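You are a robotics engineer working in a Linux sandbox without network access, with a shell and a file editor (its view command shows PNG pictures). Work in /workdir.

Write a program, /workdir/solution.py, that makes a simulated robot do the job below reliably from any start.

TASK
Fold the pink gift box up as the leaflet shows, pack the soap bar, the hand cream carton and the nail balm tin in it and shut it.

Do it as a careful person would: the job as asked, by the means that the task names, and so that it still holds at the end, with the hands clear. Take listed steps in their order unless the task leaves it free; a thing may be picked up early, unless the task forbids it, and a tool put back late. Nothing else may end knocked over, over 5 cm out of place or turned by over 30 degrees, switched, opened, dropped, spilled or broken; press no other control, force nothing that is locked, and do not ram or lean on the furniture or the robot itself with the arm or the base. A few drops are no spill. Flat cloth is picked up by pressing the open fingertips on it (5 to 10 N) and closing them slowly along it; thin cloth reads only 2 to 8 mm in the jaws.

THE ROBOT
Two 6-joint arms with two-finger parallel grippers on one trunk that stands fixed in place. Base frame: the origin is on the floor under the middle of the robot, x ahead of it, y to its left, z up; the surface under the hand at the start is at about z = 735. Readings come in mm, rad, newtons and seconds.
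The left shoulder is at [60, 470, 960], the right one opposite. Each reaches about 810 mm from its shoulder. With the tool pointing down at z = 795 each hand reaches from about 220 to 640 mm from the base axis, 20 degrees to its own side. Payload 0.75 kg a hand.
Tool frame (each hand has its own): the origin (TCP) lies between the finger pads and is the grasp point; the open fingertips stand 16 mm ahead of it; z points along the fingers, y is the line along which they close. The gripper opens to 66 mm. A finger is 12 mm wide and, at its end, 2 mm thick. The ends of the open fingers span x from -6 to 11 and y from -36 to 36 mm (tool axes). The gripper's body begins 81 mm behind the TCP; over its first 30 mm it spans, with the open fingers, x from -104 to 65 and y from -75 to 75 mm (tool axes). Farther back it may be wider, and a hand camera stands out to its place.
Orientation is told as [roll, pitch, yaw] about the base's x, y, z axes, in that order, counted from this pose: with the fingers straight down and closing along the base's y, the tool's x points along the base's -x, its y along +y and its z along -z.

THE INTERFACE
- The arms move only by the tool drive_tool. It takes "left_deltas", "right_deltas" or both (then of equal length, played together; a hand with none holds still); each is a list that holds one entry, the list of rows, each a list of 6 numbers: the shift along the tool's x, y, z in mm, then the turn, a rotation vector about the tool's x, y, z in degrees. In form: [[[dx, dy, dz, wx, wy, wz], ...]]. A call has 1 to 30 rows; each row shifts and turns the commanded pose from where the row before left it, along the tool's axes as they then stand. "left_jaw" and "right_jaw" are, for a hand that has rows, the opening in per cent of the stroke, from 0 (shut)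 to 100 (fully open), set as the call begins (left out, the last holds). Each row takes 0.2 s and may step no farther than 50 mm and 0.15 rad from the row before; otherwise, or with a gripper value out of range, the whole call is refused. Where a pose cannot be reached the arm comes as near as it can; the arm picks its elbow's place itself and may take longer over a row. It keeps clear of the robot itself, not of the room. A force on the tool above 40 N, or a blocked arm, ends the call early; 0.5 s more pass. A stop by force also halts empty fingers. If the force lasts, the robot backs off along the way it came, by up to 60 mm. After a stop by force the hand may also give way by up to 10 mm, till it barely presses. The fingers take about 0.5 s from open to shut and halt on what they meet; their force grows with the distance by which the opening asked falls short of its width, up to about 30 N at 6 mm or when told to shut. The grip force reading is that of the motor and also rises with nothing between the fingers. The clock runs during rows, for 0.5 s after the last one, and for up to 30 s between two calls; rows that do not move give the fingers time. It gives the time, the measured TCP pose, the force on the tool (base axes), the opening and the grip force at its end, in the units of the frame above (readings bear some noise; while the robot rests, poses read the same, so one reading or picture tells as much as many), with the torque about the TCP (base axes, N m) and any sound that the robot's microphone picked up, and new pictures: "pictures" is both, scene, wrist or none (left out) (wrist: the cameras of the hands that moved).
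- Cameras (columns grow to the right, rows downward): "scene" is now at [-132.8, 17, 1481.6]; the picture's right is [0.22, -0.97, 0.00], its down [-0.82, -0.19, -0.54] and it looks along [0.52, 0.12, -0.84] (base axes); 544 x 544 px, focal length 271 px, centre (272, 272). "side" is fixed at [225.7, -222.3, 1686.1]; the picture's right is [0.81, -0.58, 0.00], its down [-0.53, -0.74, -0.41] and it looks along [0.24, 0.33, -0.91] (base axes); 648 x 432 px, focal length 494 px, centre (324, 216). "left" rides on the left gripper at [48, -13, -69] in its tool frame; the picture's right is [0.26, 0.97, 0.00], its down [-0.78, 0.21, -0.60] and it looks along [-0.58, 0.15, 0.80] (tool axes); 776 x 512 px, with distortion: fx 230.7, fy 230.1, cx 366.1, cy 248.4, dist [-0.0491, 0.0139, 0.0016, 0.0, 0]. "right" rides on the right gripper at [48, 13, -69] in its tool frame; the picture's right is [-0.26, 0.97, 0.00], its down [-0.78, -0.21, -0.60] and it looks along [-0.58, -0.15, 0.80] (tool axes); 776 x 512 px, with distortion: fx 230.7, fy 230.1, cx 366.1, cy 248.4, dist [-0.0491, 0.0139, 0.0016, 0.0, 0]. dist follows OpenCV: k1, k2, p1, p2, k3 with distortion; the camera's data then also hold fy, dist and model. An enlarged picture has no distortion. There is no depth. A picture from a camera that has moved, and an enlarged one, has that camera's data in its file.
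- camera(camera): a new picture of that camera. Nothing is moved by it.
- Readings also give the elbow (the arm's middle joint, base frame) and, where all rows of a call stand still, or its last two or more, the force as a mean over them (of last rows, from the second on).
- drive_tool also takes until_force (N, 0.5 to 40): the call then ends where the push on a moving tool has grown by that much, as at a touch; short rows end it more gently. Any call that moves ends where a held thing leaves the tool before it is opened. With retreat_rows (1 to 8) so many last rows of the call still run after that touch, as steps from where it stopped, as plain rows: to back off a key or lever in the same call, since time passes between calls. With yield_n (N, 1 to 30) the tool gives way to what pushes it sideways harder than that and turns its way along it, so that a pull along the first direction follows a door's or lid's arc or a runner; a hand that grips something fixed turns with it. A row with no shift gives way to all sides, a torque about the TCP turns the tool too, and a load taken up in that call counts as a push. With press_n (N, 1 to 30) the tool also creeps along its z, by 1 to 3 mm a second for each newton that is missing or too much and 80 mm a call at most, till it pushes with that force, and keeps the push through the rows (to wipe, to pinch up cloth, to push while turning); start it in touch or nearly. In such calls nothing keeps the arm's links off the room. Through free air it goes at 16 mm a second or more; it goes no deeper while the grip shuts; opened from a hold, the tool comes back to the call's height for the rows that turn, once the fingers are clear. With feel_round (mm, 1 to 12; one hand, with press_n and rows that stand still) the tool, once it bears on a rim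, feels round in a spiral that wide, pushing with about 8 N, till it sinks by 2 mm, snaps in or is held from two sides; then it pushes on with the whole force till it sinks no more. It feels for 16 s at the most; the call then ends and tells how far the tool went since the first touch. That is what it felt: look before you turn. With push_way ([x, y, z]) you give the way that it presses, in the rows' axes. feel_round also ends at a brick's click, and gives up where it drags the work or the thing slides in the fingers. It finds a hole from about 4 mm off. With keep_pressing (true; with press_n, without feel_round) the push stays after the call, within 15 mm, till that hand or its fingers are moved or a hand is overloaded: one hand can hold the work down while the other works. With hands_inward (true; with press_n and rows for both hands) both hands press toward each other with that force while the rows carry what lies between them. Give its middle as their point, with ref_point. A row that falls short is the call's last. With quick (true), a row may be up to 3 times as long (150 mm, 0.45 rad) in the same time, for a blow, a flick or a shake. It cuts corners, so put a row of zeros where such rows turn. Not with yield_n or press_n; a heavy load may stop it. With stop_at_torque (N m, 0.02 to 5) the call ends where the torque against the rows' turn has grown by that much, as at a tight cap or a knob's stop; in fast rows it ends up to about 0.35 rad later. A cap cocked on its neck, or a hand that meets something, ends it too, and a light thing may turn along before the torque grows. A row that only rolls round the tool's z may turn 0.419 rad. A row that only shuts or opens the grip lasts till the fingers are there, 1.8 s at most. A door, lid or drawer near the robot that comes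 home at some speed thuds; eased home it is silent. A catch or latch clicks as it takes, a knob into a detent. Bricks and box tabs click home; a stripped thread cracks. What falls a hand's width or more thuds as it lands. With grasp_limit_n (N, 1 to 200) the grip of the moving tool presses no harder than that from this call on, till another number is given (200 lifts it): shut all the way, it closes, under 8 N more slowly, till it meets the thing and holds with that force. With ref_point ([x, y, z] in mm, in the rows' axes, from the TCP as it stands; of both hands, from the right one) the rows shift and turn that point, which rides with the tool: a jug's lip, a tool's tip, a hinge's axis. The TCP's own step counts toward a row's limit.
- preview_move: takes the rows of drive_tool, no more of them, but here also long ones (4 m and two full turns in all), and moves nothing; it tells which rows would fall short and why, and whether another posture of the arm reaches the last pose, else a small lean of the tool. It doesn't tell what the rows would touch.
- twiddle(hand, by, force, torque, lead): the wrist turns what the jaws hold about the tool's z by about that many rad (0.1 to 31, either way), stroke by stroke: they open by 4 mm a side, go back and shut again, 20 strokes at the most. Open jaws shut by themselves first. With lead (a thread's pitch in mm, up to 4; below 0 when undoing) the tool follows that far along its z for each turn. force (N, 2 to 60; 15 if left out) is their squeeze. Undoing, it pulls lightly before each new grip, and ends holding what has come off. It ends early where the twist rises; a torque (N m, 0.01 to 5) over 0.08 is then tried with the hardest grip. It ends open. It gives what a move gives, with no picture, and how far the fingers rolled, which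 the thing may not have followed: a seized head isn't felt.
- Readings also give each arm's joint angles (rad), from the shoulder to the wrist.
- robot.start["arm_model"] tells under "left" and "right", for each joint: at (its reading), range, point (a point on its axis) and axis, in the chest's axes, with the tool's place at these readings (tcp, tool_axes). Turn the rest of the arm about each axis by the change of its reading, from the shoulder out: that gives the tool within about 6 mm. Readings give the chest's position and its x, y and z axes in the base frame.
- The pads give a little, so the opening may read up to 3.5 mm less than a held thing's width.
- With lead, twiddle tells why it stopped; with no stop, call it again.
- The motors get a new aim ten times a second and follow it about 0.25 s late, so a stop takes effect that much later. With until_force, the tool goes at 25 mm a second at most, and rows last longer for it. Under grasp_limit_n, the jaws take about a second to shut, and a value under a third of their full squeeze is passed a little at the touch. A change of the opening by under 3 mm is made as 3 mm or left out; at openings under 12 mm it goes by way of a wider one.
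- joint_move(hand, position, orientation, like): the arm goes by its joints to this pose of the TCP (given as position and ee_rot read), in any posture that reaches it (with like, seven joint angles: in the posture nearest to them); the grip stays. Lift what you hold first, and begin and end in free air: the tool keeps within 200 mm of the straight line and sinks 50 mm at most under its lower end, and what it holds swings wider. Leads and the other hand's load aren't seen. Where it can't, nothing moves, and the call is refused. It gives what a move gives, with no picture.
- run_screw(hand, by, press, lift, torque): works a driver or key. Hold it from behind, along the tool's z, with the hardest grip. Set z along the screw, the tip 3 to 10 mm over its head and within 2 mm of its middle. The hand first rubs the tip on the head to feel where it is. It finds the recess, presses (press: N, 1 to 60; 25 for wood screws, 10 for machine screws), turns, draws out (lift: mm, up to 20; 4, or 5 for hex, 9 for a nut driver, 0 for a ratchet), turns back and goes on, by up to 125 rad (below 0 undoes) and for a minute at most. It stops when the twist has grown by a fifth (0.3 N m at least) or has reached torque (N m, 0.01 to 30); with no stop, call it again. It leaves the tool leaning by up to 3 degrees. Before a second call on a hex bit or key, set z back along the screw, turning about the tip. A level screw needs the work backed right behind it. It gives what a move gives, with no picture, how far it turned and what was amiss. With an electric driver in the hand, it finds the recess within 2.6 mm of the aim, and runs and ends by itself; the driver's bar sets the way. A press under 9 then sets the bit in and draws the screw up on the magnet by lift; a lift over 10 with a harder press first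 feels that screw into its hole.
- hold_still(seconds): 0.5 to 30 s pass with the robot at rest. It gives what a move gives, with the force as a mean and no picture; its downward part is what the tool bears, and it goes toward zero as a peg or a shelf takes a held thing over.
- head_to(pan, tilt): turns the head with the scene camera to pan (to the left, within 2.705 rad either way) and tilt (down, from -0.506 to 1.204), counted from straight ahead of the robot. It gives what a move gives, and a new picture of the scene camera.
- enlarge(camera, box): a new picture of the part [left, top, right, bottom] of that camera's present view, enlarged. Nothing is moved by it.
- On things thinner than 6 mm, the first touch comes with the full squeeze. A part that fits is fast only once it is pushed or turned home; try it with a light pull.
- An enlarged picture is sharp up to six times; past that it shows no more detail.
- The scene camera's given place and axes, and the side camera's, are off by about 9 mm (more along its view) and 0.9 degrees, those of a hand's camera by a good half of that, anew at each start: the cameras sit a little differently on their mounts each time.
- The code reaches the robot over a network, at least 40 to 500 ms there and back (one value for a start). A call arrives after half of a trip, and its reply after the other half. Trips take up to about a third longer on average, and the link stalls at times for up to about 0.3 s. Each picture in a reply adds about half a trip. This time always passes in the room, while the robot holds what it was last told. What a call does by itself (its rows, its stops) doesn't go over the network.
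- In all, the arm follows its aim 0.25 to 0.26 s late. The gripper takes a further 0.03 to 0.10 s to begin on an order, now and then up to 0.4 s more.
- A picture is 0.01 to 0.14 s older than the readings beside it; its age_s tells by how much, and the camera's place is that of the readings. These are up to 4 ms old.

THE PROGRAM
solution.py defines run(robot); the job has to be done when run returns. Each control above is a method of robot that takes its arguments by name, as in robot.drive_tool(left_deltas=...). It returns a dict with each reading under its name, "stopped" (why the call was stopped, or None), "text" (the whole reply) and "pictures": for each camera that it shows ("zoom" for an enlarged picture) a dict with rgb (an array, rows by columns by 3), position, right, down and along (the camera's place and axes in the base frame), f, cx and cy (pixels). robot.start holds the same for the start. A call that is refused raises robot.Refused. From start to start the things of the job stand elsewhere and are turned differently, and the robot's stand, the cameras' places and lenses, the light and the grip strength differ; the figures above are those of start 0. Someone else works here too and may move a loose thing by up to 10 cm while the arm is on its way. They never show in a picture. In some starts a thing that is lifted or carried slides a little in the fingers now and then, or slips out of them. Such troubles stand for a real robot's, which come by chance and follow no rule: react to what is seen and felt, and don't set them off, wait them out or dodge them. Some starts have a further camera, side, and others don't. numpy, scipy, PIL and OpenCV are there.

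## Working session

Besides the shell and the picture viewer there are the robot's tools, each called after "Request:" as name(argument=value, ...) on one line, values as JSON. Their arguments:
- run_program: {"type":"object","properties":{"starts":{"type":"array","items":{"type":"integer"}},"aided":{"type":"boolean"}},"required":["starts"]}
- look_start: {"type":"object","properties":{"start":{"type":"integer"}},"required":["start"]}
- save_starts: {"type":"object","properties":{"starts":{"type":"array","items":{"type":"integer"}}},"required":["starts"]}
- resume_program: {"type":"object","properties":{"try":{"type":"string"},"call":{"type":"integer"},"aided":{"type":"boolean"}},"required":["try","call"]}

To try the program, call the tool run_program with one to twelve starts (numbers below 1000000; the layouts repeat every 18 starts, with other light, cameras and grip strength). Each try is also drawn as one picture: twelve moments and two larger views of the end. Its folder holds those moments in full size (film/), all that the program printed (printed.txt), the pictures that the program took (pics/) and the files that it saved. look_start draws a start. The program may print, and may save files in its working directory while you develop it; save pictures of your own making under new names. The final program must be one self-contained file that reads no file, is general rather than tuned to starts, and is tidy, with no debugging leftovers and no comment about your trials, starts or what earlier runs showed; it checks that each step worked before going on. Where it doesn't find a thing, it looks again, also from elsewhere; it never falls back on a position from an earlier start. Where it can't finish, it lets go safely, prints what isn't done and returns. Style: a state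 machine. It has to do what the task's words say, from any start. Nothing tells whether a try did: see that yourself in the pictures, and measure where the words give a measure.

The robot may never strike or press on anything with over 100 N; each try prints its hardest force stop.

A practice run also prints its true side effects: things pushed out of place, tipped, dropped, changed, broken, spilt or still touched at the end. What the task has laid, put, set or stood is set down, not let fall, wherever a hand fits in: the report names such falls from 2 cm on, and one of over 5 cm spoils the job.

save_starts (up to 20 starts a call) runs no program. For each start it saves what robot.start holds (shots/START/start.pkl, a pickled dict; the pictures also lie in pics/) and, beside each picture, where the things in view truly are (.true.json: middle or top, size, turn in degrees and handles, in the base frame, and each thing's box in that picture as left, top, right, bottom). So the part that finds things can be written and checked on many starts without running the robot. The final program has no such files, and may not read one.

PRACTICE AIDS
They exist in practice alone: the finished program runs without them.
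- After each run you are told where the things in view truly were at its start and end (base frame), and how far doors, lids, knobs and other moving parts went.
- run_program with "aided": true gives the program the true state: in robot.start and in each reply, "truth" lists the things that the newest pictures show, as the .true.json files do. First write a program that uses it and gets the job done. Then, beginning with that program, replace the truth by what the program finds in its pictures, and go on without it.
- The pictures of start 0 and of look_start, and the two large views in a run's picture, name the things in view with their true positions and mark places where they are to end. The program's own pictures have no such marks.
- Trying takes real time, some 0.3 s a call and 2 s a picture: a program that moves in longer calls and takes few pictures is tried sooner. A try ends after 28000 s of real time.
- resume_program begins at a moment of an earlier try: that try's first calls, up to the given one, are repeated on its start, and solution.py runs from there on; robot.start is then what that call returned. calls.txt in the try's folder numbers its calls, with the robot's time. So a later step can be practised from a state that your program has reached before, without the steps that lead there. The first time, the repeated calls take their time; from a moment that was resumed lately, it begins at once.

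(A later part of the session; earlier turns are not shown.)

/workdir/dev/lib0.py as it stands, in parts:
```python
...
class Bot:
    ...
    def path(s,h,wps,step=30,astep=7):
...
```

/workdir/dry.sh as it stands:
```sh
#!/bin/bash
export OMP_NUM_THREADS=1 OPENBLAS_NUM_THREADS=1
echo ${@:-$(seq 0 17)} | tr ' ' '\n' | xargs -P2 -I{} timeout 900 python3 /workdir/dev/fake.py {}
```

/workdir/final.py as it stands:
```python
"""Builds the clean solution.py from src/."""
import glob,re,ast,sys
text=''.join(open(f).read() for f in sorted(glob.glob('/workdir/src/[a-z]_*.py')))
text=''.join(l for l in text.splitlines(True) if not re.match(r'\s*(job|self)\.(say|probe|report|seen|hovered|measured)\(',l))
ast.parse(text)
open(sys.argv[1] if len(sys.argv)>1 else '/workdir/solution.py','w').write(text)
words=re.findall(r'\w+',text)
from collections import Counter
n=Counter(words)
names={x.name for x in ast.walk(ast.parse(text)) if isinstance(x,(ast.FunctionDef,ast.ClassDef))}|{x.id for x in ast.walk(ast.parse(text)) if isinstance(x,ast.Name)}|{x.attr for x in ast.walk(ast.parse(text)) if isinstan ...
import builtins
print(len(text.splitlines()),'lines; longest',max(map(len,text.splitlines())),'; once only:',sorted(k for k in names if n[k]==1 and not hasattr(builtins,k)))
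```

```bash
cd /workdir && sed -n 225,512p src/h_moves.py
```

```text
class Lead(Move):
    """Clamps an upright panel from above and leads the box through states; it dwells between two legs."""

    def __init__(self, what, grips, legs, pitches, speed):
        self.legs, self.speed, self.outcomes = legs, speed, legs[-1][-1:]
        states = [legs[0][0]] + legs[0][::max(1, len(legs[0]) // 5)] + [legs[0][-1]] + [legs[-1][-1]] * 2
        ways = []
        for (name, y, effort), pitch, flip in product(grips, pitches, FLIPS):
            grip = (name, (side_of(name) * 122, y), -side_of(name) * X_AXIS, pitch, flip)
            poses = [clamp(state, *grip) for state in states]
            poses[0], poses[-1] = drawn_back(poses[0], 42), drawn_back(poses[-1], 42)
            ways.append(Way(poses, [20, 20] + [2] * (len(poses) - 4) + [16, 16], effort + (pitch / max(pitches)) ** 2,
                            grip=grip))
        super().__init__(what, ways, [Stage.of(state, [grip[0] for grip in grips]) for state in states])

    @classmethod
    def swivel(cls, box, ear, top):
        """Swings an ear inward round its crease, well past square."""
        wall, angle = PANELS[ear][0], box.angles[ear]
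        square = box.bent({wall: min(90, box.angles[wall])})
        legs = [[square.bent({ear: between}) for between in np.linspace(*leg)[1:]] for leg in ((angle, top, 16), (top, 88, 6))]
        move = cls("fold the " + ear, [(ear, -94 if "front" in ear else 94, 0)], [[box] + legs[0], legs[1]],
                   range(-30, 31, 10), 22)
        spots = Pin.ways_to((-68, -35, 0, 35, 68), (-150, -90, 0, 90, 150)) \
            + Pin.ways_to((-side_of(ear) * HALF_X,), (-35, 0, 35), on_wall=True, effort=4)
        move.helpers = [(Pin(spots, move.stages, 8), slice(None))]
        return move

    @classmethod
    def by_wall(cls, what, *legs, walls=SIDES):
        """Leads the box by a side wall, which it holds square, and just clear of the table, which would twist it in the jaws."""
        box, last = legs[0][0], legs[-1][-1]
        square = {wall: 91 for wall in walls if box.angles[wall] > 60}
        legs = [[state.bent(square).at(state.pose.shifted(2.5 * UP)) for state in leg] for leg in legs]
        legs[0][0], legs[-1][-1] = box, last.bent(square)
        move = cls(what, [(wall, y, (y / 30) ** 2) for wall in square for y in (-15, 0, 15)], legs, range(-50, 51, 10), 14)
        move.outcomes = [last.bent(dict.fromkeys(square, 87)), last]
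        return move

    @classmethod
    def square(cls, box, wall):
        return cls.by_wall("square a side wall", [box, box], [box, box], walls=[wall])

    @classmethod
    def tip_forward(cls, box, top):
        """Bends the front crease by tipping the box forward onto its front wall."""
        states = [box.at(pivot(vec(0, -HALF_Y, CARD / 2), X_AXIS, angle)).bent({"front": max(angle, box.angles["front"])})
                  for angle in np.linspace(0, top, 8)]
        back = [state.bent({"front": max(state.angles["front"], 0.54 * top)}) for state in states[::-1]]
        return cls.by_wall("raise the front wall", states, back)

    @classmethod
    def rock(cls, what, box, *angles):
        """Rocks the box about its back crease, through these angles of its floor."""
        angles = (box.angles["floor"],) + angles
        return cls.by_wall(what, *[[box.bent({"floor": angle, "back": max(angle, box.angles["back"])})
                                    for angle in np.linspace(first, last, 8)] for first, last in zip(angles, angles[1:])])

    def perform(self, job, plan, pin=None):
        arm = plan.arm
        if pin:
            pin.move.perform(job, pin)
        job.approach(plan)
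        job.move(arm, plan.poses[1], speed=10, free=True)
        job.settle(arm, plan.poses[1], 2, 3)
        job.move(arm, jaw=0, rest=2, grasp_limit_n=FULL_GRIP)
        job.probe(arm, "clamped")
        for leg in self.legs:
            poses = [plan.place @ clamp(state, *plan.way.grip) for state in leg[1:]]
            job.move(arm, *poses, speed=self.speed)
            if not pin:
                job.settle(arm, poses[-1], 2, 3)
            job.probe(arm, "leg")
            if leg is not self.legs[-1]:
                job.wait(DWELL)
        job.move(arm, jaw=16)
        job.move(arm, plan.poses[-1], speed=12)
        if pin:
            pin.move.release(job, pin)


def drag(box, lane, tray):
    """The move that takes the box along a free lane. A tray that lies on the blank is held back by its far side."""
    move = Lead.by_wall("move the box", [box] + [box.at(place) for place in lane + lane[-1:]])
    move.swept = move.swept[:0]
    if tray:
        touches = [(tray.shifted(2.5 * UP) @ way.touch, way.effort) for way in Pin.ways_to((-74, 0, 74), (-84, 0, 84))]
        aways = cdist([touch(TIP) for touch, _ in touches], box.points()[::3]).min(1)
        pin = Pin([Pin.way(touch, effort + (80 / away) ** 2) for (touch, effort), away in zip(touches, aways)], move.stages, 6)
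        pin.meets = ("tray",)
        move.helpers = [(pin, slice(None))]
    return move


def curled(box, front, curl):
    return box.bent({"front": front, "rim": min(90, curl), "inner": max(0, curl - 90)})


class Curl(Move):
    """Forks the front wall up, takes its top between the jaws and bends that inward at the rim."""

    FORK, SLOTS = 44, [10, 10, 10, 7, 7, 30, 30]

    def __init__(self, box):
        front = box.angles["front"]
        shares = (0, 0, 0, 0.28, 0.56, 0.81, 1)
        lifts = [box.bent({"front": front + (76 - front) * share}) for share in shares]
        bends = [curled(box, *key) for key in ((76, 0), (66, 14), (53, 35), (40, 58), (28, 82), (38, 45), (38, 45))]
        ways = []
        for x, lean, pitch, flip in product(range(-40, 41, 20), (0, 12), range(-30, 31, 10), FLIPS):
            R = turn(Y_AXIS, pitch) @ axes_of(-UP, flip * Y_AXIS)
            poses = [tool_pose(state.frame("inner")(vec(x + 60 * tand(pitch), -165.1 - 2 * share, 0)),
                               turn(X_AXIS, lean * (1 - share)) @ R, pad(-flip, self.FORK, 14 + 10 * share))
                     for share, state in zip(shares, lifts)]
            poses[1] = poses[1].shifted(-(10 + 14 * tand(lean + 5)) * Y_AXIS)
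            poses[0] = poses[1].shifted(30 * UP)
            for state, slot in zip(bends[:-2], self.SLOTS):
                fulcrum = state.frame("front")(vec(x, -103.5 - state.angles["rim"] / 18, CARD / 2))
                lever = state.frame("inner")(vec(x, -167.1, -CARD / 2)) - fulcrum
                tilt = np.arctan2(-lever[1], lever[2]) - np.arcsin((slot - 0.8) / np.linalg.norm(lever)) - 0.095 / cosd(pitch)
                poses.append(tool_pose(fulcrum, rot(tilt * X_AXIS) @ R, pad(flip, slot)))
            poses.append(clamp(bends[-1], "inner", (x, -140), Y_AXIS, pitch, flip))
            ways.append(Way(poses + [drawn_back(poses[-1], 55)], [self.FORK] * 7 + self.SLOTS,
                            ((12 - lean) / 20) ** 2 + (pitch / 30) ** 2, flip=flip))
        stages = [Stage.of(state, ("inner", "rim", "front")) for state in lifts + bends]
        super().__init__("bend the front wall's top", ways, stages, [(Pin.behind(stages), slice(None))])
        self.outcomes = [curled(box, 42, 45)]

    def perform(self, job, plan, pin):
        pin.move.perform(job, pin)
        arm, poses, wide = plan.arm, job.approach(plan), self.SLOTS[0] + 8
        job.move(arm, poses[1], speed=8, free=True)
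        job.move(arm, poses[2], speed=4)
        job.move(arm, *poses[3:7], speed=6)
        job.move(arm, poses[6].shifted(-plan.way.flip * poses[6].R[:, 1] * (self.FORK - wide) / 2), speed=12, jaw=wide, rest=0)
        job.move(arm, poses[7], speed=8)
        job.move(arm, jaw=self.SLOTS[0])
        for pose, gap in zip(poses[8:12], self.SLOTS[1:]):
            job.move(arm, pose, speed=12, jaw=gap)
        job.wait(DWELL)
        job.probe(arm, "bent")
        job.move(arm, poses[12], speed=14, jaw=self.SLOTS[-1])
        job.move(arm, poses[13], speed=12)
        pin.move.release(job, pin)


class Roll(Move):
    """Pushes the front wall upright, wipes the inner wall down inside it, and has the rim pressed until the tabs click."""

    def __init__(self, box):
        front, curl = box.angles["front"], box.angles["rim"] + box.angles["inner"]
        # the front wall's angle, the least curl, the least added curl, the fingertip's distance from the rim, the gap
        keys = [(front - 10, 0, 0, 36, 0), (front - 10, 0, 0, 36, 0), (front + 4, 0, 6, 35, 0), (62, 0, 14, 34, 13),
                (74, 0, 19, 34, 24), (79, 74, 22, 34, 35), (81, 83, 24, 34, 46), (81, 93, 26, 36, 56), (83, 105, 28, 36, 64),
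                (87, 118, 30, 37, 58), (90, 135, 0, 39, 47), (90, 152, 0, 41, 34), (90, 166, 0, 42, 21), (90, 180, 0, 42, 8)]
        firm = np.clip(curl / 50, 1, 1.4)  # the farther it is curled, the harder the fingertip must bear on it to drag it along
        keys = [(wall, max(least, curl + firm * added), reach / firm ** (least < 90), gap)
                for wall, least, added, reach, gap in keys]
        keys = keys if curl < 180 else [(90, 166, 42, 30)] * 2 + keys[-2:]
        states = [curled(box, *key[:2]) for key in keys]
        ways = []
        for x, pitch, flip in product((-40, -15, 15, 40), range(-30, 31, 15), FLIPS):
            R = turn(Y_AXIS, pitch) @ axes_of(-UP, flip * Y_AXIS)
            poses = [press_on(state, "inner", (x, -116.2 - key[2]), R, flip, key[3]) for key, state in zip(keys, states)]
            poses[0] = poses[0].shifted(max(30, HEIGHT + 20 - poses[0](TIP)[2]) * UP)
            ways.append(Way(poses, [key[3] for key in keys], (pitch / 30) ** 2))
        stages = [Stage.of(state, ("front", "rim", "inner", "left front ear", "right front ear"))
                  for state in [box, box] + states[2:]]
        on_rim = [Pin.way(tool_pose((x, -56, 54.5), axes_of(pointing(90 + 90 * np.sign(x) + skew, lean), flip * X_AXIS)),
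                          (lean / 40) ** 2)
                  for x, lean, skew, flip in product((-70, -50, 50, 70), (0, 15, 27, 38), (-30, 0, 30), FLIPS)]
        press = Pin(on_rim, stages[-1:], 12)
        press.in_sight = False
        super().__init__("roll the front wall in", ways, stages, [(Pin.behind(stages), slice(None)), (press, slice(-1, None))])
        self.outcomes = [box.bent(LOCKED), curled(box, 52, 104)]

    def perform(self, job, plan, pin, press):
        pin.move.perform(job, pin)
        arm, poses = plan.arm, job.approach(plan)
        job.move(arm, poses[1], speed=8, free=True)
        for pose, gap in zip(poses[2:], plan.way.gaps[2:]):
            job.move(arm, pose, speed=7, jaw=gap, rest=0)
        job.move(arm, jaw=0, rest=3, grasp_limit_n=FULL_GRIP)
        job.move(arm, jaw=0, rest=3, grasp_limit_n=4)
        job.probe(arm, "pinched")
        if not 3 < arm.gap < 10:
            raise Trouble("the front wall isn't between the jaws")
        job.carton = job.carton.bent(LOCKED)
        pin.move.release(job, pin)
        press.move.perform(job, press)
        press.move.release(job, press)
        job.park(press.arm)
        job.move(arm, jaw=30, rest=3, grasp_limit_n=FULL_GRIP)
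        job.move(arm, poses[-1].shifted(65 * UP), speed=12)


def fork(lean, flip, way):
    """A hand with its jaws along x that leans along +y or -y: its axes, its tips' foremost edge, its flank's overhang."""
    R = turn(X_AXIS, way * lean) @ axes_of(-UP, flip * X_AXIS)
    camera_ahead = way * R[1, 0] > 0
    return R, vec(8.33 if camera_ahead else -1.37, 0, 16), (13.5 if camera_ahead else 20.5) - lean


class Shut(Move):
    """Pushes the back wall up and the lid over, while the other hand holds the box and then tucks the flap in."""

    GAP, AJAR = 60, 57

    def __init__(self, box):
        back, lid, flap = (box.angles[name] for name in ("back", "lid", "flap"))
        keys = [(back + (90 - back) * share, lid, flap) for share in (0, 0, 0, 1 / 3, 2 / 3, 1)] \
            + [(91, lid + (self.AJAR + 5 - lid) * share, flap) for share in (1 / 4, 2 / 4, 3 / 4, 1)] \
            + [(90, self.AJAR + 5, 105), (90, 77, 100), (90, 92, 90)]
        states = [box.bent(dict(zip(("back", "lid", "flap"), key))) for key in keys]
        ways = []
        for first, last, flip in product((-15, 0, 15), (10, 20, 30, 40), FLIPS):
            poses = [self.push(state, first, last, flip) for state in states]
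            poses[1] = poses[1].shifted((14 + max(0, 45 * tand(fork(first, flip, -1)[2]))) * Y_AXIS)
            poses[0] = poses[1].shifted(50 * UP)
            ways += self.across(poses, ((last - 25) / 25) ** 2 + ((first - 15) / 30) ** 2)
        stages = [Stage.of(state, ("lid", "flap", "left wing", "right wing")) for state in states]
        below_wing = [way for way in Pin.ways_to((-HALF_X, HALF_X), (-42,), on_wall=True) if abs(way.touch.R[0, 2]) > 0.7]
        pins = [(Pin(below_wing, stages[5:8], 12), slice(10))] if back + lid < 112 else []
        super().__init__("shut the lid", ways, stages, [(self.tuck(box, states[10]), slice(9, 12))] + pins)
        self.outcomes = [box.bent({"back": 90, "lid": 90, "flap": 90})] \
            + [box.bent({"back": 52, "lid": sprung}) for sprung in (5, 30)] + [box.bent({"back": 80, "lid": 53, "flap": 40})]

    def across(self, poses, effort):
        return [Way([pose.shifted(x * X_AXIS) for pose in poses], self.GAP, effort + (x / 20) ** 2) for x in (-20, 0, 20)]

    def push(self, box, first, last, flip):
        """The fingers' flank meets the lid's edge while the lid leans back; later their tips meet its face."""
        tilt = box.angles["back"] + box.angles["lid"] - 90
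        R, edge, overhang = fork(np.interp(tilt, (-50, 10), (first, last)), flip, -1)
        if tilt >= overhang:
            return press_on(box, "lid", (flip * self.GAP / 2, 161.5), R, 1, self.GAP)
        depth = np.interp(tilt, (-50, -10), (25, 62.5))
        return tool_pose(box.frame("lid")(vec(0, 224, -CARD / 2)) + depth * pointing(90, overhang), R, edge)

    def tuck(self, box, tucked):
        """The move that pushes the flap's edge in over the front wall. The edge clings to the fingers, so they follow its arc."""
        ajar = box.bent({"back": 90, "lid": self.AJAR})
        track = [ajar.bent({"flap": flap}).frame("flap")(vec(0, 269.3, -CARD / 2))
                 for flap in np.linspace(min(90, box.angles["flap"]), 98, 5)]
        track = [track[0] + (0, -14, 40), track[0] + (0, -14, 5)] + track + [vec(0, -48, 80)]
        ways = []
        for lean, flip in product((10, 18, 26, 34, 42), FLIPS):
            R, edge, overhang = fork(lean, flip, 1)
            depths = np.array(track)[:, 2] - 64 - 9.7 * sind(lean)
            depths[:-1] = np.minimum(depths[:-1], 7)
            poses = [tool_pose(point - depth * vec(0, tand(min(0, overhang)), 1), R, edge) for point, depth in zip(track, depths)]
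            ways += self.across(poses + [poses[-1].shifted(vec(0, -45, 20))], ((overhang + 3) / 9) ** 2)
        stage = Stage.of(tucked, ("flap", "front", "rim", "inner", "left front ear", "right front ear"))
        move = Move("tuck the flap in", ways, [stage] * len(ways[0].poses))
        move.in_sight = False
        return move

    def perform(self, job, plan, tuck, pin=None):
        if pin:
            pin.move.perform(job, pin)
        arm, poses = plan.arm, job.approach(plan)
        job.move(arm, poses[1], speed=12, free=True)
        job.move(arm, *poses[2:6], speed=9)
        job.move(arm, *poses[6:8], speed=5)
        job.move(arm, *poses[8:10], speed=3)
        job.probe(tuck.arm, "ajar")
        if pin:
            pin.move.release(job, pin)
        job.carton = job.carton.bent({"back": 90, "lid": self.AJAR})
        job.approach(tuck)
        job.move(tuck.arm, tuck.poses[1], speed=8, free=True)
        job.probe(tuck.arm, "ready")
        for stretch in (tuck.poses[2:-3], tuck.poses[-3:-1]):
            job.move(tuck.arm, *stretch, speed=4)
            job.settle(tuck.arm, stretch[-1], 1.5, 3)
        job.probe(tuck.arm, "in")
        job.move(arm, poses[11], speed=2)
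        job.move(tuck.arm, tuck.poses[-1], speed=8)
        job.probe(tuck.arm, "off")
        job.carton = job.carton.bent({"lid": 90, "flap": 90})
        job.park(tuck.arm)
        job.move(arm, poses[12], speed=2)
        job.press(arm, 8)
        job.wait(DWELL + 2)
        job.move(arm, poses[12].shifted(20 * UP), speed=3, push=NO_PUSH)
        job.move(arm, poses[12].shifted(60 * UP))
```

```bash
cd /workdir && cat src/m_job.py
```

```text
# ---------------------------------------------------------------- doing one step

FEW_STATIONS, ALL_STATIONS = ([box_pose(*station) for station in product(
    range(267, 451, 12 * step), range(-84, 421, 16 * step), range(-172, 21, 8 * step))] for step in (2, 1))
EASY, DRAG_COST, HOPELESS = 7.0, 3.0, 40.0


class Worker(Finder):
    """Does a move where the box lies, or first drags the box to a place that suits the move better."""

    def __init__(self, robot):
        super().__init__(robot)
        self.home, self.tries, self.alarmed = None, Counter(), False

    def attempt(self, *moves):
        """Does the easiest of the moves, or a drag in its stead, and looks at the outcome."""
        cost, plans, move = min(((*self.team(move, self.carton.pose, HOPELESS), move) for move in moves),
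                                key=lambda choice: choice[0])
        self.say(move.what, "costs", round(cost, 1))
        cost += HOPELESS * self.is_trapped()
        if cost > EASY and any(self.carton.angles[wall] > 60 for wall in SIDES):
            plans = self.find_station(move, FEW_STATIONS, min(cost - DRAG_COST, HOPELESS)) or plans \
                or self.find_station(move, ALL_STATIONS, HOPELESS)
        if not plans:
            raise Trouble(f"no hand can {move.what}")
        self.report(plans)
        self.tries[plans[0].move.what] += 1
        self.guesses = [outcome.at(self.carton.pose @ outcome.pose) for outcome in plans[0].move.outcomes] + [self.carton]
        plans[0].move.perform(self, *plans)
        self.carton, self.alarmed = self.guesses[0], False
        self.step_back(plans[0].arm)

    def step_back(self, first):
        self.park(first, self.other(first))
        self.look()
        if self.is_open():
            self.find_things()

    def is_open(self):
        return self.carton.angles["back"] + self.carton.angles["lid"] < 95

    def let_go(self):
        """Lets go of whatever the hands hold and backs them off; gives the higher hand."""
        arms = sorted(self.arms.values(), key=lambda arm: -arm.true_pose()(TIP)[2])
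        for arm in arms:
            pose, arm.laden = arm.true_pose(), False
            if pose(TIP)[2] < TABLE + 180:
                self.move(arm, jaw=max(arm.gap + 8, 16), push=NO_PUSH, rest=3, grasp_limit_n=FULL_GRIP)
                self.move(arm, drawn_back(pose, 35).shifted(25 * UP), speed=8)
        return arms[0]

    def is_trapped(self, panels=PANELS):
        """Whether the tray lies on the blank."""
        return bool(self.tray.pose) and self.tray.solid().distance(self.carton.points(panels)) < 2

    def pulling_free(self, stations):
        """The places that pull on the part of the blank under the tray; a hand's hold is too weak to twist it free."""
        points = self.carton.points()
        caught = points[[self.tray.solid().distances(points).argmin()]]
        grips = [side_of(wall) * HALF_X * X_AXIS for wall in SIDES if self.carton.angles[wall] > 60]
        return [place for place in stations if (cdist(place(grips), caught) > cdist(self.carton.pose(grips), caught) + 25).all()]

    def crowding(self, points, margin):
        """For each fixture and for the table's edge, how many of the points come within the margin."""
        return np.array([(fixture.distances(points) < margin).sum() for fixture in self.fixtures.values()]
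                        + [(on_grid(self.brink, points[points[:, 2] < TABLE + 8]) < margin).sum()])

    def find_station(self, move, stations, limit):
        """The plan for dragging the box to a near place where the move costs less than the limit."""
        points, best, patience = self.box.points()[::3], [], 150
        tray = self.carton.pose.inv() @ self.tray.pose if self.is_trapped() else None
        stations = self.pulling_free(stations) if tray else stations
        twists = np.reshape([self.home.twist_to(place) for place in stations], (-1, 6))
        tolls = (twists[:, :3] ** 2).sum(1) / 130 ** 2 + 0.7 * twists[:, 5] ** 2
        for i in np.argsort(tolls):
            toll, place = tolls[i], stations[i]
            if toll >= limit or not patience:
                break
            if self.free(place(points[::8])) < 8 or self.crowding(place(points), 8).any():
                continue
            patience -= bool(best)
            cost = toll + self.team(move, place, limit - toll)[0]
            lane = cost < limit and self.find_lane(points, place)
            if lane:
                extra, plans = self.team(drag(self.box, lane, tray), self.carton.pose, min(HOPELESS, (limit - cost) / 0.2))
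                if plans:
                    limit, best = cost + 0.2 * extra - 0.7, plans
                    self.say("station", xyy(place), round(toll, 1), round(cost - toll, 1), round(extra, 1), len(stations))
        return best

    def find_lane(self, points, goal):
        """Places in the box frame that lead to the goal, along which the box runs into nothing."""
        here = self.carton.pose
        twist, shares = here.twist_to(goal), np.linspace(0, 1, 11)
        for hub, haste in product((60, 220, -100), (1, 2.5, 0.4)):
            hub = hub * Y_AXIS
            lane = [tool_pose(here(hub) + (goal(hub) - here(hub)) * share, rot(twist[3:] * share ** haste) @ here.R, hub)
                    for share in shares]
            if (np.diff([self.crowding(place(points), 4) for place in lane], axis=0) <= 0).all():
                return [here.inv() @ place for place in lane]
        return None

    def approach(self, plan, load=()):
        """Takes a hand to the start of a plan. The plan follows the box if that has shifted a little meanwhile."""
        self.travel(plan.arm, plan.path[0], None if len(load) else plan.way.gaps[0], load)
        tracker = plan.move.in_sight and self.tracker(self.carton)
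        if tracker and len(tracker.features(self.carton)[0]) > 70:
            found = tracker.refine(tracker.slide(self.carton), [])
            shift = np.linalg.norm((found.pose @ plan.way.poses[1]).p - plan.poses[1].p)
            self.hovered(tracker, found, shift)
            if shift < 8 and tracker.agreement(found) > 0.45:
                self.carton = max((self.carton, found), key=tracker.score)
            elif not self.alarmed:
                self.alarmed = True
                raise Trouble("the box is no longer where it was")
        plan.place = self.carton.pose
        return plan.poses


# ---------------------------------------------------------------- the job

EARS = [f"{side} {end} ear" for side in SIDES for end in ("front", "back")]
WINGS = [f"{side} wing" for side in SIDES]


class Job(Worker):
    """The states of the job. Each does one step and returns the next state; it moves on once its result is seen."""

    def short(self, names, angle):
        return [name for name in names if self.carton.angles[name] < angle]

    def survey(self):
        for arm in self.arms.values():
            arm.mount = find_mount(self.robot.start["pictures"][arm.side], arm.sign)[0]
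            arm.errors = np.zeros_like(arm.errors)
        self.park(*self.arms.values())
        self.head_error = Pose()
        self.turn_head(0.05, 0.92)
        view = self.zoom(vec(560, 120, TABLE), 640)
        self.carton = Carton(find_blank(view)[0])
        self.fixtures["easel"] = Solid(find_easel(view)[0](EASEL))
        if not self.calibrate():
            raise Trouble("the cameras don't agree on the blank")
        self.home = self.carton.pose
        view = self.zoom(vec(560, 120, TABLE), 640)
        self.fixtures["easel"] = Solid(find_easel(view)[0](EASEL))
        self.brink, self.head.grey = find_brink(view), find_grey(view)
        self.find_things()
        return self.fold_side_walls

    def fold_side_walls(self):
        walls = self.short(SIDES, 78)
        if not walls:
            return self.fold_ears
        free = [wall for wall in walls if not self.is_trapped([wall, wall + " front ear", wall + " back ear"])]
        self.attempt(*[Fold(self.box, wall, 150, 27.5) for wall in free or walls])
        return self.fold_side_walls

    def fold_ears(self):
        ears = self.short(EARS, 78)
        if not ears:
            return self.fold_front_wall
        self.attempt(*[Lead.swivel(self.box, ear, 148) for ear in ears])
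        return self.fold_ears

    def fold_front_wall(self):
        angles = self.carton.angles
        if angles["front"] == 90 and (self.clicks or self.tries["roll the front wall in"] > 2):
            return self.fold_back_wall
        leaning = self.short(SIDES, 81)
        if leaning and self.tries["square a side wall"] < 3:
            self.attempt(*[Lead.square(self.box, wall) for wall in leaning])
        elif angles["front"] < 22:
            self.attempt(Lead.tip_forward(self.box, 68))
        elif angles["rim"] + angles["inner"] < 25:
            self.attempt(Curl(self.box))
        else:
            self.attempt(Roll(self.box))
        return self.fold_front_wall

    def fold_back_wall(self):
        if self.carton.angles["floor"] > 25:
            return self.fold_wings_and_flap
        self.attempt(Lead.rock("fold the back wall", self.box, 88, 42))
        return self.fold_back_wall

    def fold_wings_and_flap(self):
        moves = [Fold(self.box, wing, 162, 34) for wing in self.short(WINGS, 88)] \
            or [Fold(self.box, flap, 112, 22) for flap in self.short(["flap"], 56)]
        if not moves:
            return self.set_upright
        if not self.carton.angles["floor"]:
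            return self.fold_back_wall
        self.attempt(*moves)
        return self.fold_wings_and_flap

    def set_upright(self):
        if not self.carton.angles["floor"]:
            return self.pack_gifts
        self.attempt(Lead.rock("set the box upright", self.box, 0))
        return self.set_upright

    def is_packed(self, gift):
        """Whether a gift lies in the box, clear of where the lid's wings and flap go, as far as that could be mended."""
        if not gift.seat:
            return False
        corners = gift.seat(gift.corners)[:, :2]
        return np.abs(corners - np.clip(corners, *FLOOR_SPACE)).max() < 5.5 or self.tries["shift the " + gift.name] > 1

    def pack_gifts(self):
        for gift in self.gifts:
            if not gift.seen:
                self.seek(gift)
        gift = next((gift for gift in self.gifts if not self.is_packed(gift)), None)
        if not gift:
            return self.shut_lid
        self.tries["shift the " + gift.name] += bool(gift.seat)
        packed = [Solid(other.seat(other.corners)) for other in self.gifts if other.seat and other is not gift]
        shunned = self.carton.pose(inside_points(self.box, packed))
        picks = sorted((self.team(Pick(gift, side, shunned), gift.pose) for side in SIDES), key=lambda pick: pick[0])
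        self.say("picks", [(float(round(cost, 1)), plans and (plans[0].arm.side, plans[0].way.pitch)) for cost, plans in picks])
        moves = [Place(self.box, gift, plans[0], packed) for cost, plans in picks if cost < picks[0][0] + 3]
        if not moves:
            raise Trouble(f"no hand reaches the {gift.name}")
        self.attempt(*moves)
        return self.pack_gifts

    def shut_lid(self):
        self.attempt(Shut(self.box))
        if self.is_open():
            return self.pack_gifts
        return self.shut_lid if self.carton.angles["back"] + self.carton.angles["lid"] < 170 else None


STEPS = {"survey": "finding the things", "fold_side_walls": "the side walls", "fold_ears": "the ears",
         "fold_front_wall": "the front wall", "fold_back_wall": "the back wall", "fold_wings_and_flap": "the lid's wings and flap",
         "set_upright": "setting the box upright", "pack_gifts": "packing the gifts", "shut_lid": "shutting the lid"}
MOST_VISITS, MOST_TROUBLES = 30, 7


def run(robot):
    job = Job(robot)
    state, trouble, visits, troubles = job.survey, None, Counter(), Counter()
    while state and visits[state] < MOST_VISITS and troubles[state] < MOST_TROUBLES:
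        visits[state] += 1
        try:
            if trouble and state != job.survey:
                job.step_back(job.let_go())
            state, trouble = state(), None
        except (Trouble, robot.Refused) as error:
            trouble = error
            troubles[state] += 1
    if state:
        with suppress(Trouble, robot.Refused):
            first = job.let_go()
            job.park(first, job.other(first))
        left = list(STEPS.values())[list(STEPS).index(state.__name__):]
        print(f"Not done: {', '.join(left)} ({trouble or 'a step kept failing'}).")
    else:
        print("The box is folded, packed and shut.")
```

```bash
cd /workdir && python3 - <<'E'
import sys
sys.path.insert(0,'dev'); from sub import sub
sub('src/h_moves.py','if not 3 < arm.gap < 10:','if not 3 < arm.gap < 14:')
E
cat dev/e1.py; cat dev/e7.py; ./mk.sh dev/e1.py; (time ./dry.sh) > tmp/dry.log 2>&1; tail -5 tmp/dry.log; python3 drysum.py | tail -30
```

```text
def run(robot):
    j=Aided(Count(robot))
    try: drive(j,j.survey)
    except Exception: say(traceback.format_exc()[-900:])
def run(robot):
    j,st=resume2(Aided,robot)
    try:
        if j.robot.n==503: drive(j,st,'fold_back_wall')
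        else:
            st(); j.__class__=Steps; old=Roll.perform
            def part(self,job,plan,pin,press):
                job.__class__=Aided
                pin.move.perform(job,pin); arm,poses=plan.arm,job.approach(plan); job.move(arm,poses[1],speed=8,free=True)
                for pose,gap in list(zip(poses,plan.way.gaps))[2:10]: job.move(arm,pose,speed=7,jaw=gap,rest=0)
                job.wait(3); job.let_go()
            Roll.perform=part; st(); Roll.perform=old; j.__class__=Steps; st()
    except Exception: say(traceback.format_exc()[-200:])

real	5m11.229s
user	9m38.367s
sys	0m8.945s
0 fr4 fr4 fl15 [363,76,-60] fl0 fl1 flbe1 frfe2 flfe3 frbeinf [315,108,-44] frbe1 rfwinf [363,76,-60] rfw3 bfwt7 rfwi1 fbw3 flw4 flwinf [315,76,-44] flw0 frw4 frw5 ff2 ff3 sbu1 phcc1 psb8 [315,44,-60] psb1 pnbt0 sl7 DONE 457 1146.0 21.2
1 fl0 fl0 fr6 fr5 flbe1 frfe2 flfe4 frbeinf [339,108,-44] frbe2 rfwinf [363,108,-76] rfw2 bfwt8 [363,12,-44] bfwt1 rfwi2 fbw2 flw4 flwinf [363,108,-44] flw1 frw9 [291,172,-60] frw1 frw3 ff2 ff4 sbu1 phccinf [363,44,-60] phcc0 psb4 pnbt0 sl7 DONE 464 1186.2 28.1
2 fr2 fr4 fl7 [339,44,-76] fl0 fl1 frfe1 flbe2 frbe3 flfe3 rfwinf [363,12,-44] rfw3 bfwt1 rfwi2 fbw2 flw4 flwinf [267,44,-60] flw1 frw10 [267,108,-60] frw2 frw3 ff2 ff4 sbuinf [315,12,-76] sbu0 phcc0 psb1 pnbt0 slinf [339,12,-44] sl4 DONE 464 1174.8 27.8
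3 fr1 fr1 fl6 fl10 [339,44,-76] fl1 frfe1 flbe2 frbe3 flfe3 rfwinf [363,12,-44] rfw3 bfwt1 rfwi2 fbw2 flw4 flwinf [315,44,-44] flw0 frw7 [339,12,4] frw2 frw3 ff1 ff3 sbu2 phcc0 psb0 pnbt0 slinf [339,12,-44] sl4 DONE 457 1151.4 28.0
4 fl13 fl13 frinf [339,140,-76] fr2 fr2 frfe2 flbe1 flfe5 frbe9 [315,76,-28] frbe1 rfwinf [363,76,-60] rfw3 bfwt7 rfwi1 fbw3 flw4 flwinf [315,76,-44] flw0 frw4 frw5 ff2 ff3 sbu1 phcc1 psb6 pnbt3 sl4 DONE 457 1156.0 23.7
5 fl1 fr2 fl3 fr4 frfe1 flbe1 frbe4 flfe5 rfwinf [363,44,-76] rfw3 bfwt4 rfwi1 fbwinf [315,44,-60] fbw2 flw1 flw5 frwinf [291,76,-44] frw3 frw4 ff2 ff3 sbu17 [339,44,-76] sbu0 phcc1 psb2 pnbt0 slinf [339,44,-44] sl3 DONE 457 1162.2 29.3
6 fr3 fr5 fl6 fl5 flbe1 frfe1 flfeinf [387,76,-60] flfe1 frbeinf [315,108,-44] frbe1 rfwinf [387,76,-60] rfw3 bfwtinf [363,12,-44] bfwt1 rfwi2 fbw2 flw4 flwinf [339,76,-44] flw0 frw7 [267,140,-60] frw1 frw3 ff2 ff4 sbuinf [339,76,-60] sbu1 phcc3 psb6 pnbt4 sl5 DONE 471 1194.4 27.3
7 fr2 fr3 fl15 [363,204,-44] fl1 fl0 flbe1 frbe1 flfeinf [363,204,-12] flfe1 frfe2 rfw3 bfwtinf [315,44,-12] bfwt2 rfwi4 fbw4 frw5 frw5 flwinf [339,204,-28] flw1 flw2 ff2 ff4 sbu1 phcc0 psb3 pnbtinf [315,108,-76] pnbt1 sl9 [363,172,-44] sl4 DONE 464 1173.4 45.3
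8 fl14 fl14 fr5 [339,300,-92] fr1 fr1 flbe6 flfe8 [363,204,-60] frbe1 flfe5 frfeinf [315,300,4] frfe2 rfwinf [339,236,-28] rfw2 bfwtinf [291,76,4] bfwt4 rfwi4 fbw5 frw4 flwinf [315,236,-60] flw0 flw0 frw3 ff2 ff4 sbu0 phcc0 psb0 pnbt2 slinf [315,172,-44] sl5 DONE 479 1203.4 37.9
9 fl0 fl1 fr3 fr3 flbe1 frfe1 flfe8 [387,76,-28] flfe1 frbe3 rfw3 bfwtinf [363,12,-44] bfwt1 rfwi1 fbw2 flw4 flwinf [339,76,-44] flw0 frw7 [291,108,-44] frw2 frw4 ff2 ff3 sbu17 [363,76,-60] sbu0 phcc2 psb13 [339,12,-60] psb1 pnbt0 sl7 DONE 464 1171.8 18.7
10 fr1 fr1 fl1 fl1 flbe1 frfe1 flfe4 frbe5 rfw5 bfwt2 rfwi2 fbw3 flwinf [363,-20,-28] flw0 flw2 frwinf [363,-20,4] frw1 frw3 ff1 ff3 sbu3 phcc0 psb1 pnbt0 slinf [339,12,-44] sl4 DONE 443 1121.8 18.6
11 fr2 fr2 fl10 [363,140,-44] fl0 fl0 flbe1 frbe2 flfe10 [363,140,-12] flfe1 frfe6 rfw4 bfwtinf [315,44,-12] bfwt2 rfwi4 fbw4 frw5 frw5 flwinf [339,140,-28] flw0 flw2 ff2 ff3 sbu1 phccinf [315,76,4] phcc0 psb10 [315,76,-60] psb0 pnbt6 sl6 DONE 464 1181.2 31.3
12 fr4 fr4 flinf [363,108,-44] fl0 fl0 flbe1 frbe3 frfe7 [339,108,-60] frfe2 flfeinf [363,172,-12] flfe1 rfw4 bfwtinf [315,44,-12] bfwt2 rfwi4 fbw4 frw5 frw5 flwinf [267,172,-60] flw0 flw2 ff2 ff4 sbuinf [291,172,-60] sbu1 phcc2 psb10 [291,172,-76] psb2 pnbtinf [291,108,-76] pnbt2 slinf [315,140,-44] sl4 DONE 485 1238.4 38.4
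13 fr15 fr15 fl24 [363,300,-124] fl1 fl1 flfe8 flbe8 [339,140,-60] flbe1 frbe3 frfe4 rfwinf [363,140,-44] rfw3 bfwtinf [315,44,-12] bfwt2 rfwi4 fbw4 frw5 frw5 flwinf [267,140,-76] flw0 flw2 ff2 ff4 sbu15 [291,140,-76] sbu0 phcc0 psbinf [291,76,-76] psb1 pnbt0 slinf [339,140,-60] sl4 DONE 486 1231.2 34.9
14 fl5 fl7 fr24 [315,-20,-92] fr1 fr2 frbe1 flbe1 flfe2 frfeinf [339,-20,-92] frfe1 rfw18 [363,12,-124] rfw3 bfwt2 rfwi2 fbw4 flwinf [267,44,-60] flw0 flw1 frw10 [291,44,-140] frw0 frw5 ff1 ff3 sbu24 [291,-20,-108] sbu0 phcc0 psb0 pnbt0 slinf [315,-20,-140] sl4 DONE 471 1212.2 28.1
15 fl1 fl1 fr2 fr3 flbe1 frbe1 flfeinf [387,172,-60] flfe1 frfeinf [363,236,-12] frfe2 rfw2 bfwtinf [411,204,-108] bfwt5 rfwi5 fbwinf [339,236,-44] fbw2 flw0 flw0 frw4 frw6 ff2 ff4 sbu0 phccinf [339,140,-44] phcc5 psbinf [291,140,-92] psb9 [291,76,-76] psb2 pnbt0 slinf [363,172,-44] sl4 DONE 478 1215.0 61.2
16 fr2 fr2 fl15 [339,268,-76] fl1 fl1 flbe5 flfe11 [387,204,-60] flfe1 frbe2 frfeinf [339,268,4] frfe1 rfw2 bfwtinf [315,108,20] bfwt6 rfwi4 fbw12 [315,268,-60] fbw2 flw0 flw0 frw1 frw3 ff2 ff4 sbu0 phccinf [315,140,-60] phcc4 psb1 pnbt1 sl6 DONE 465 1168.2 50.3
17 fr3 fr3 fl6 fl5 flbe1 frbe1 flfeinf [363,140,-12] flfe1 frfe6 rfw4 bfwtinf [315,44,-12] bfwt2 rfwi4 fbw4 frw5 frw5 flwinf [315,140,-44] flw0 flw2 ff2 ff4 sbu1 phcc1 psbinf [315,76,-76] psb2 pnbt0 sl9 [339,140,-44] sl4 DONE 457 1146.0 32.0
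```

```bash
cd /workdir && python3 final.py && grep -n "truth\|open(\|say\|probe\|print" solution.py | head; sed -n 1,60p solution.py; ls runs/071_start72 | head -30; head -5 runs/071_start72/calls.txt; ls runs/071_start72/pics | wc -l; df -h /workdir | tail -1
```

```text
2390 lines; longest 133 ; once only: ['__call__', '__matmul__', 'run']
2169:        if self.is_open():
2172:    def is_open(self):
2360:        if self.is_open():
2388:        print(f"Not done: {', '.join(left)} ({trouble or 'a step kept failing'}).")
2390:        print("The box is folded, packed and shut.")
import re
from collections import Counter
from contextlib import suppress
from functools import cached_property, lru_cache
from itertools import islice, product

import cv2
import numpy as np
from scipy.ndimage import gaussian_filter1d, map_coordinates
from scipy.optimize import least_squares
from scipy.spatial import ConvexHull
from scipy.spatial.distance import cdist
from scipy.spatial.transform import Rotation

TABLE = 735.0
SIDES = ("left", "right")
UP = np.array([0.0, 0.0, 1.0])
TOOL_DOWN = np.diag([-1.0, 1.0, -1.0])


class Trouble(Exception):
    """A step could not be done."""


def vec(*values):
    return np.array(values, float)


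def unit(v):
    return np.asarray(v, float) / np.linalg.norm(v, axis=-1, keepdims=True)


def cross(a, b):
    return vec(a[1] * b[2] - a[2] * b[1], a[2] * b[0] - a[0] * b[2], a[0] * b[1] - a[1] * b[0])


def rot(w):
    return cv2.Rodrigues(np.array(w, float))[0]


def rotvec(R):
    s = 0.5 * vec(R[2, 1] - R[1, 2], R[0, 2] - R[2, 0], R[1, 0] - R[0, 1])
    sine, cosine = np.linalg.norm(s), 0.5 * (np.trace(R) - 1)
    if cosine < -0.9:
        return Rotation.from_matrix(R).as_rotvec()
    return s if sine < 1e-9 else s / sine * np.arctan2(sine, cosine)


def turn(axis, degrees):
    return rot(unit(axis) * np.radians(degrees))


def sind(degrees):
    return np.sin(np.radians(degrees))


def cosd(degrees):
    return np.cos(np.radians(degrees))


0
/dev/vda        252G   11G   71G  13% /ls: cannot access 'runs/071_start72': No such file or directory
head: cannot open 'runs/071_start72/calls.txt' for reading: No such file or directory
ls: cannot access 'runs/071_start72/pics': No such file or directory
```

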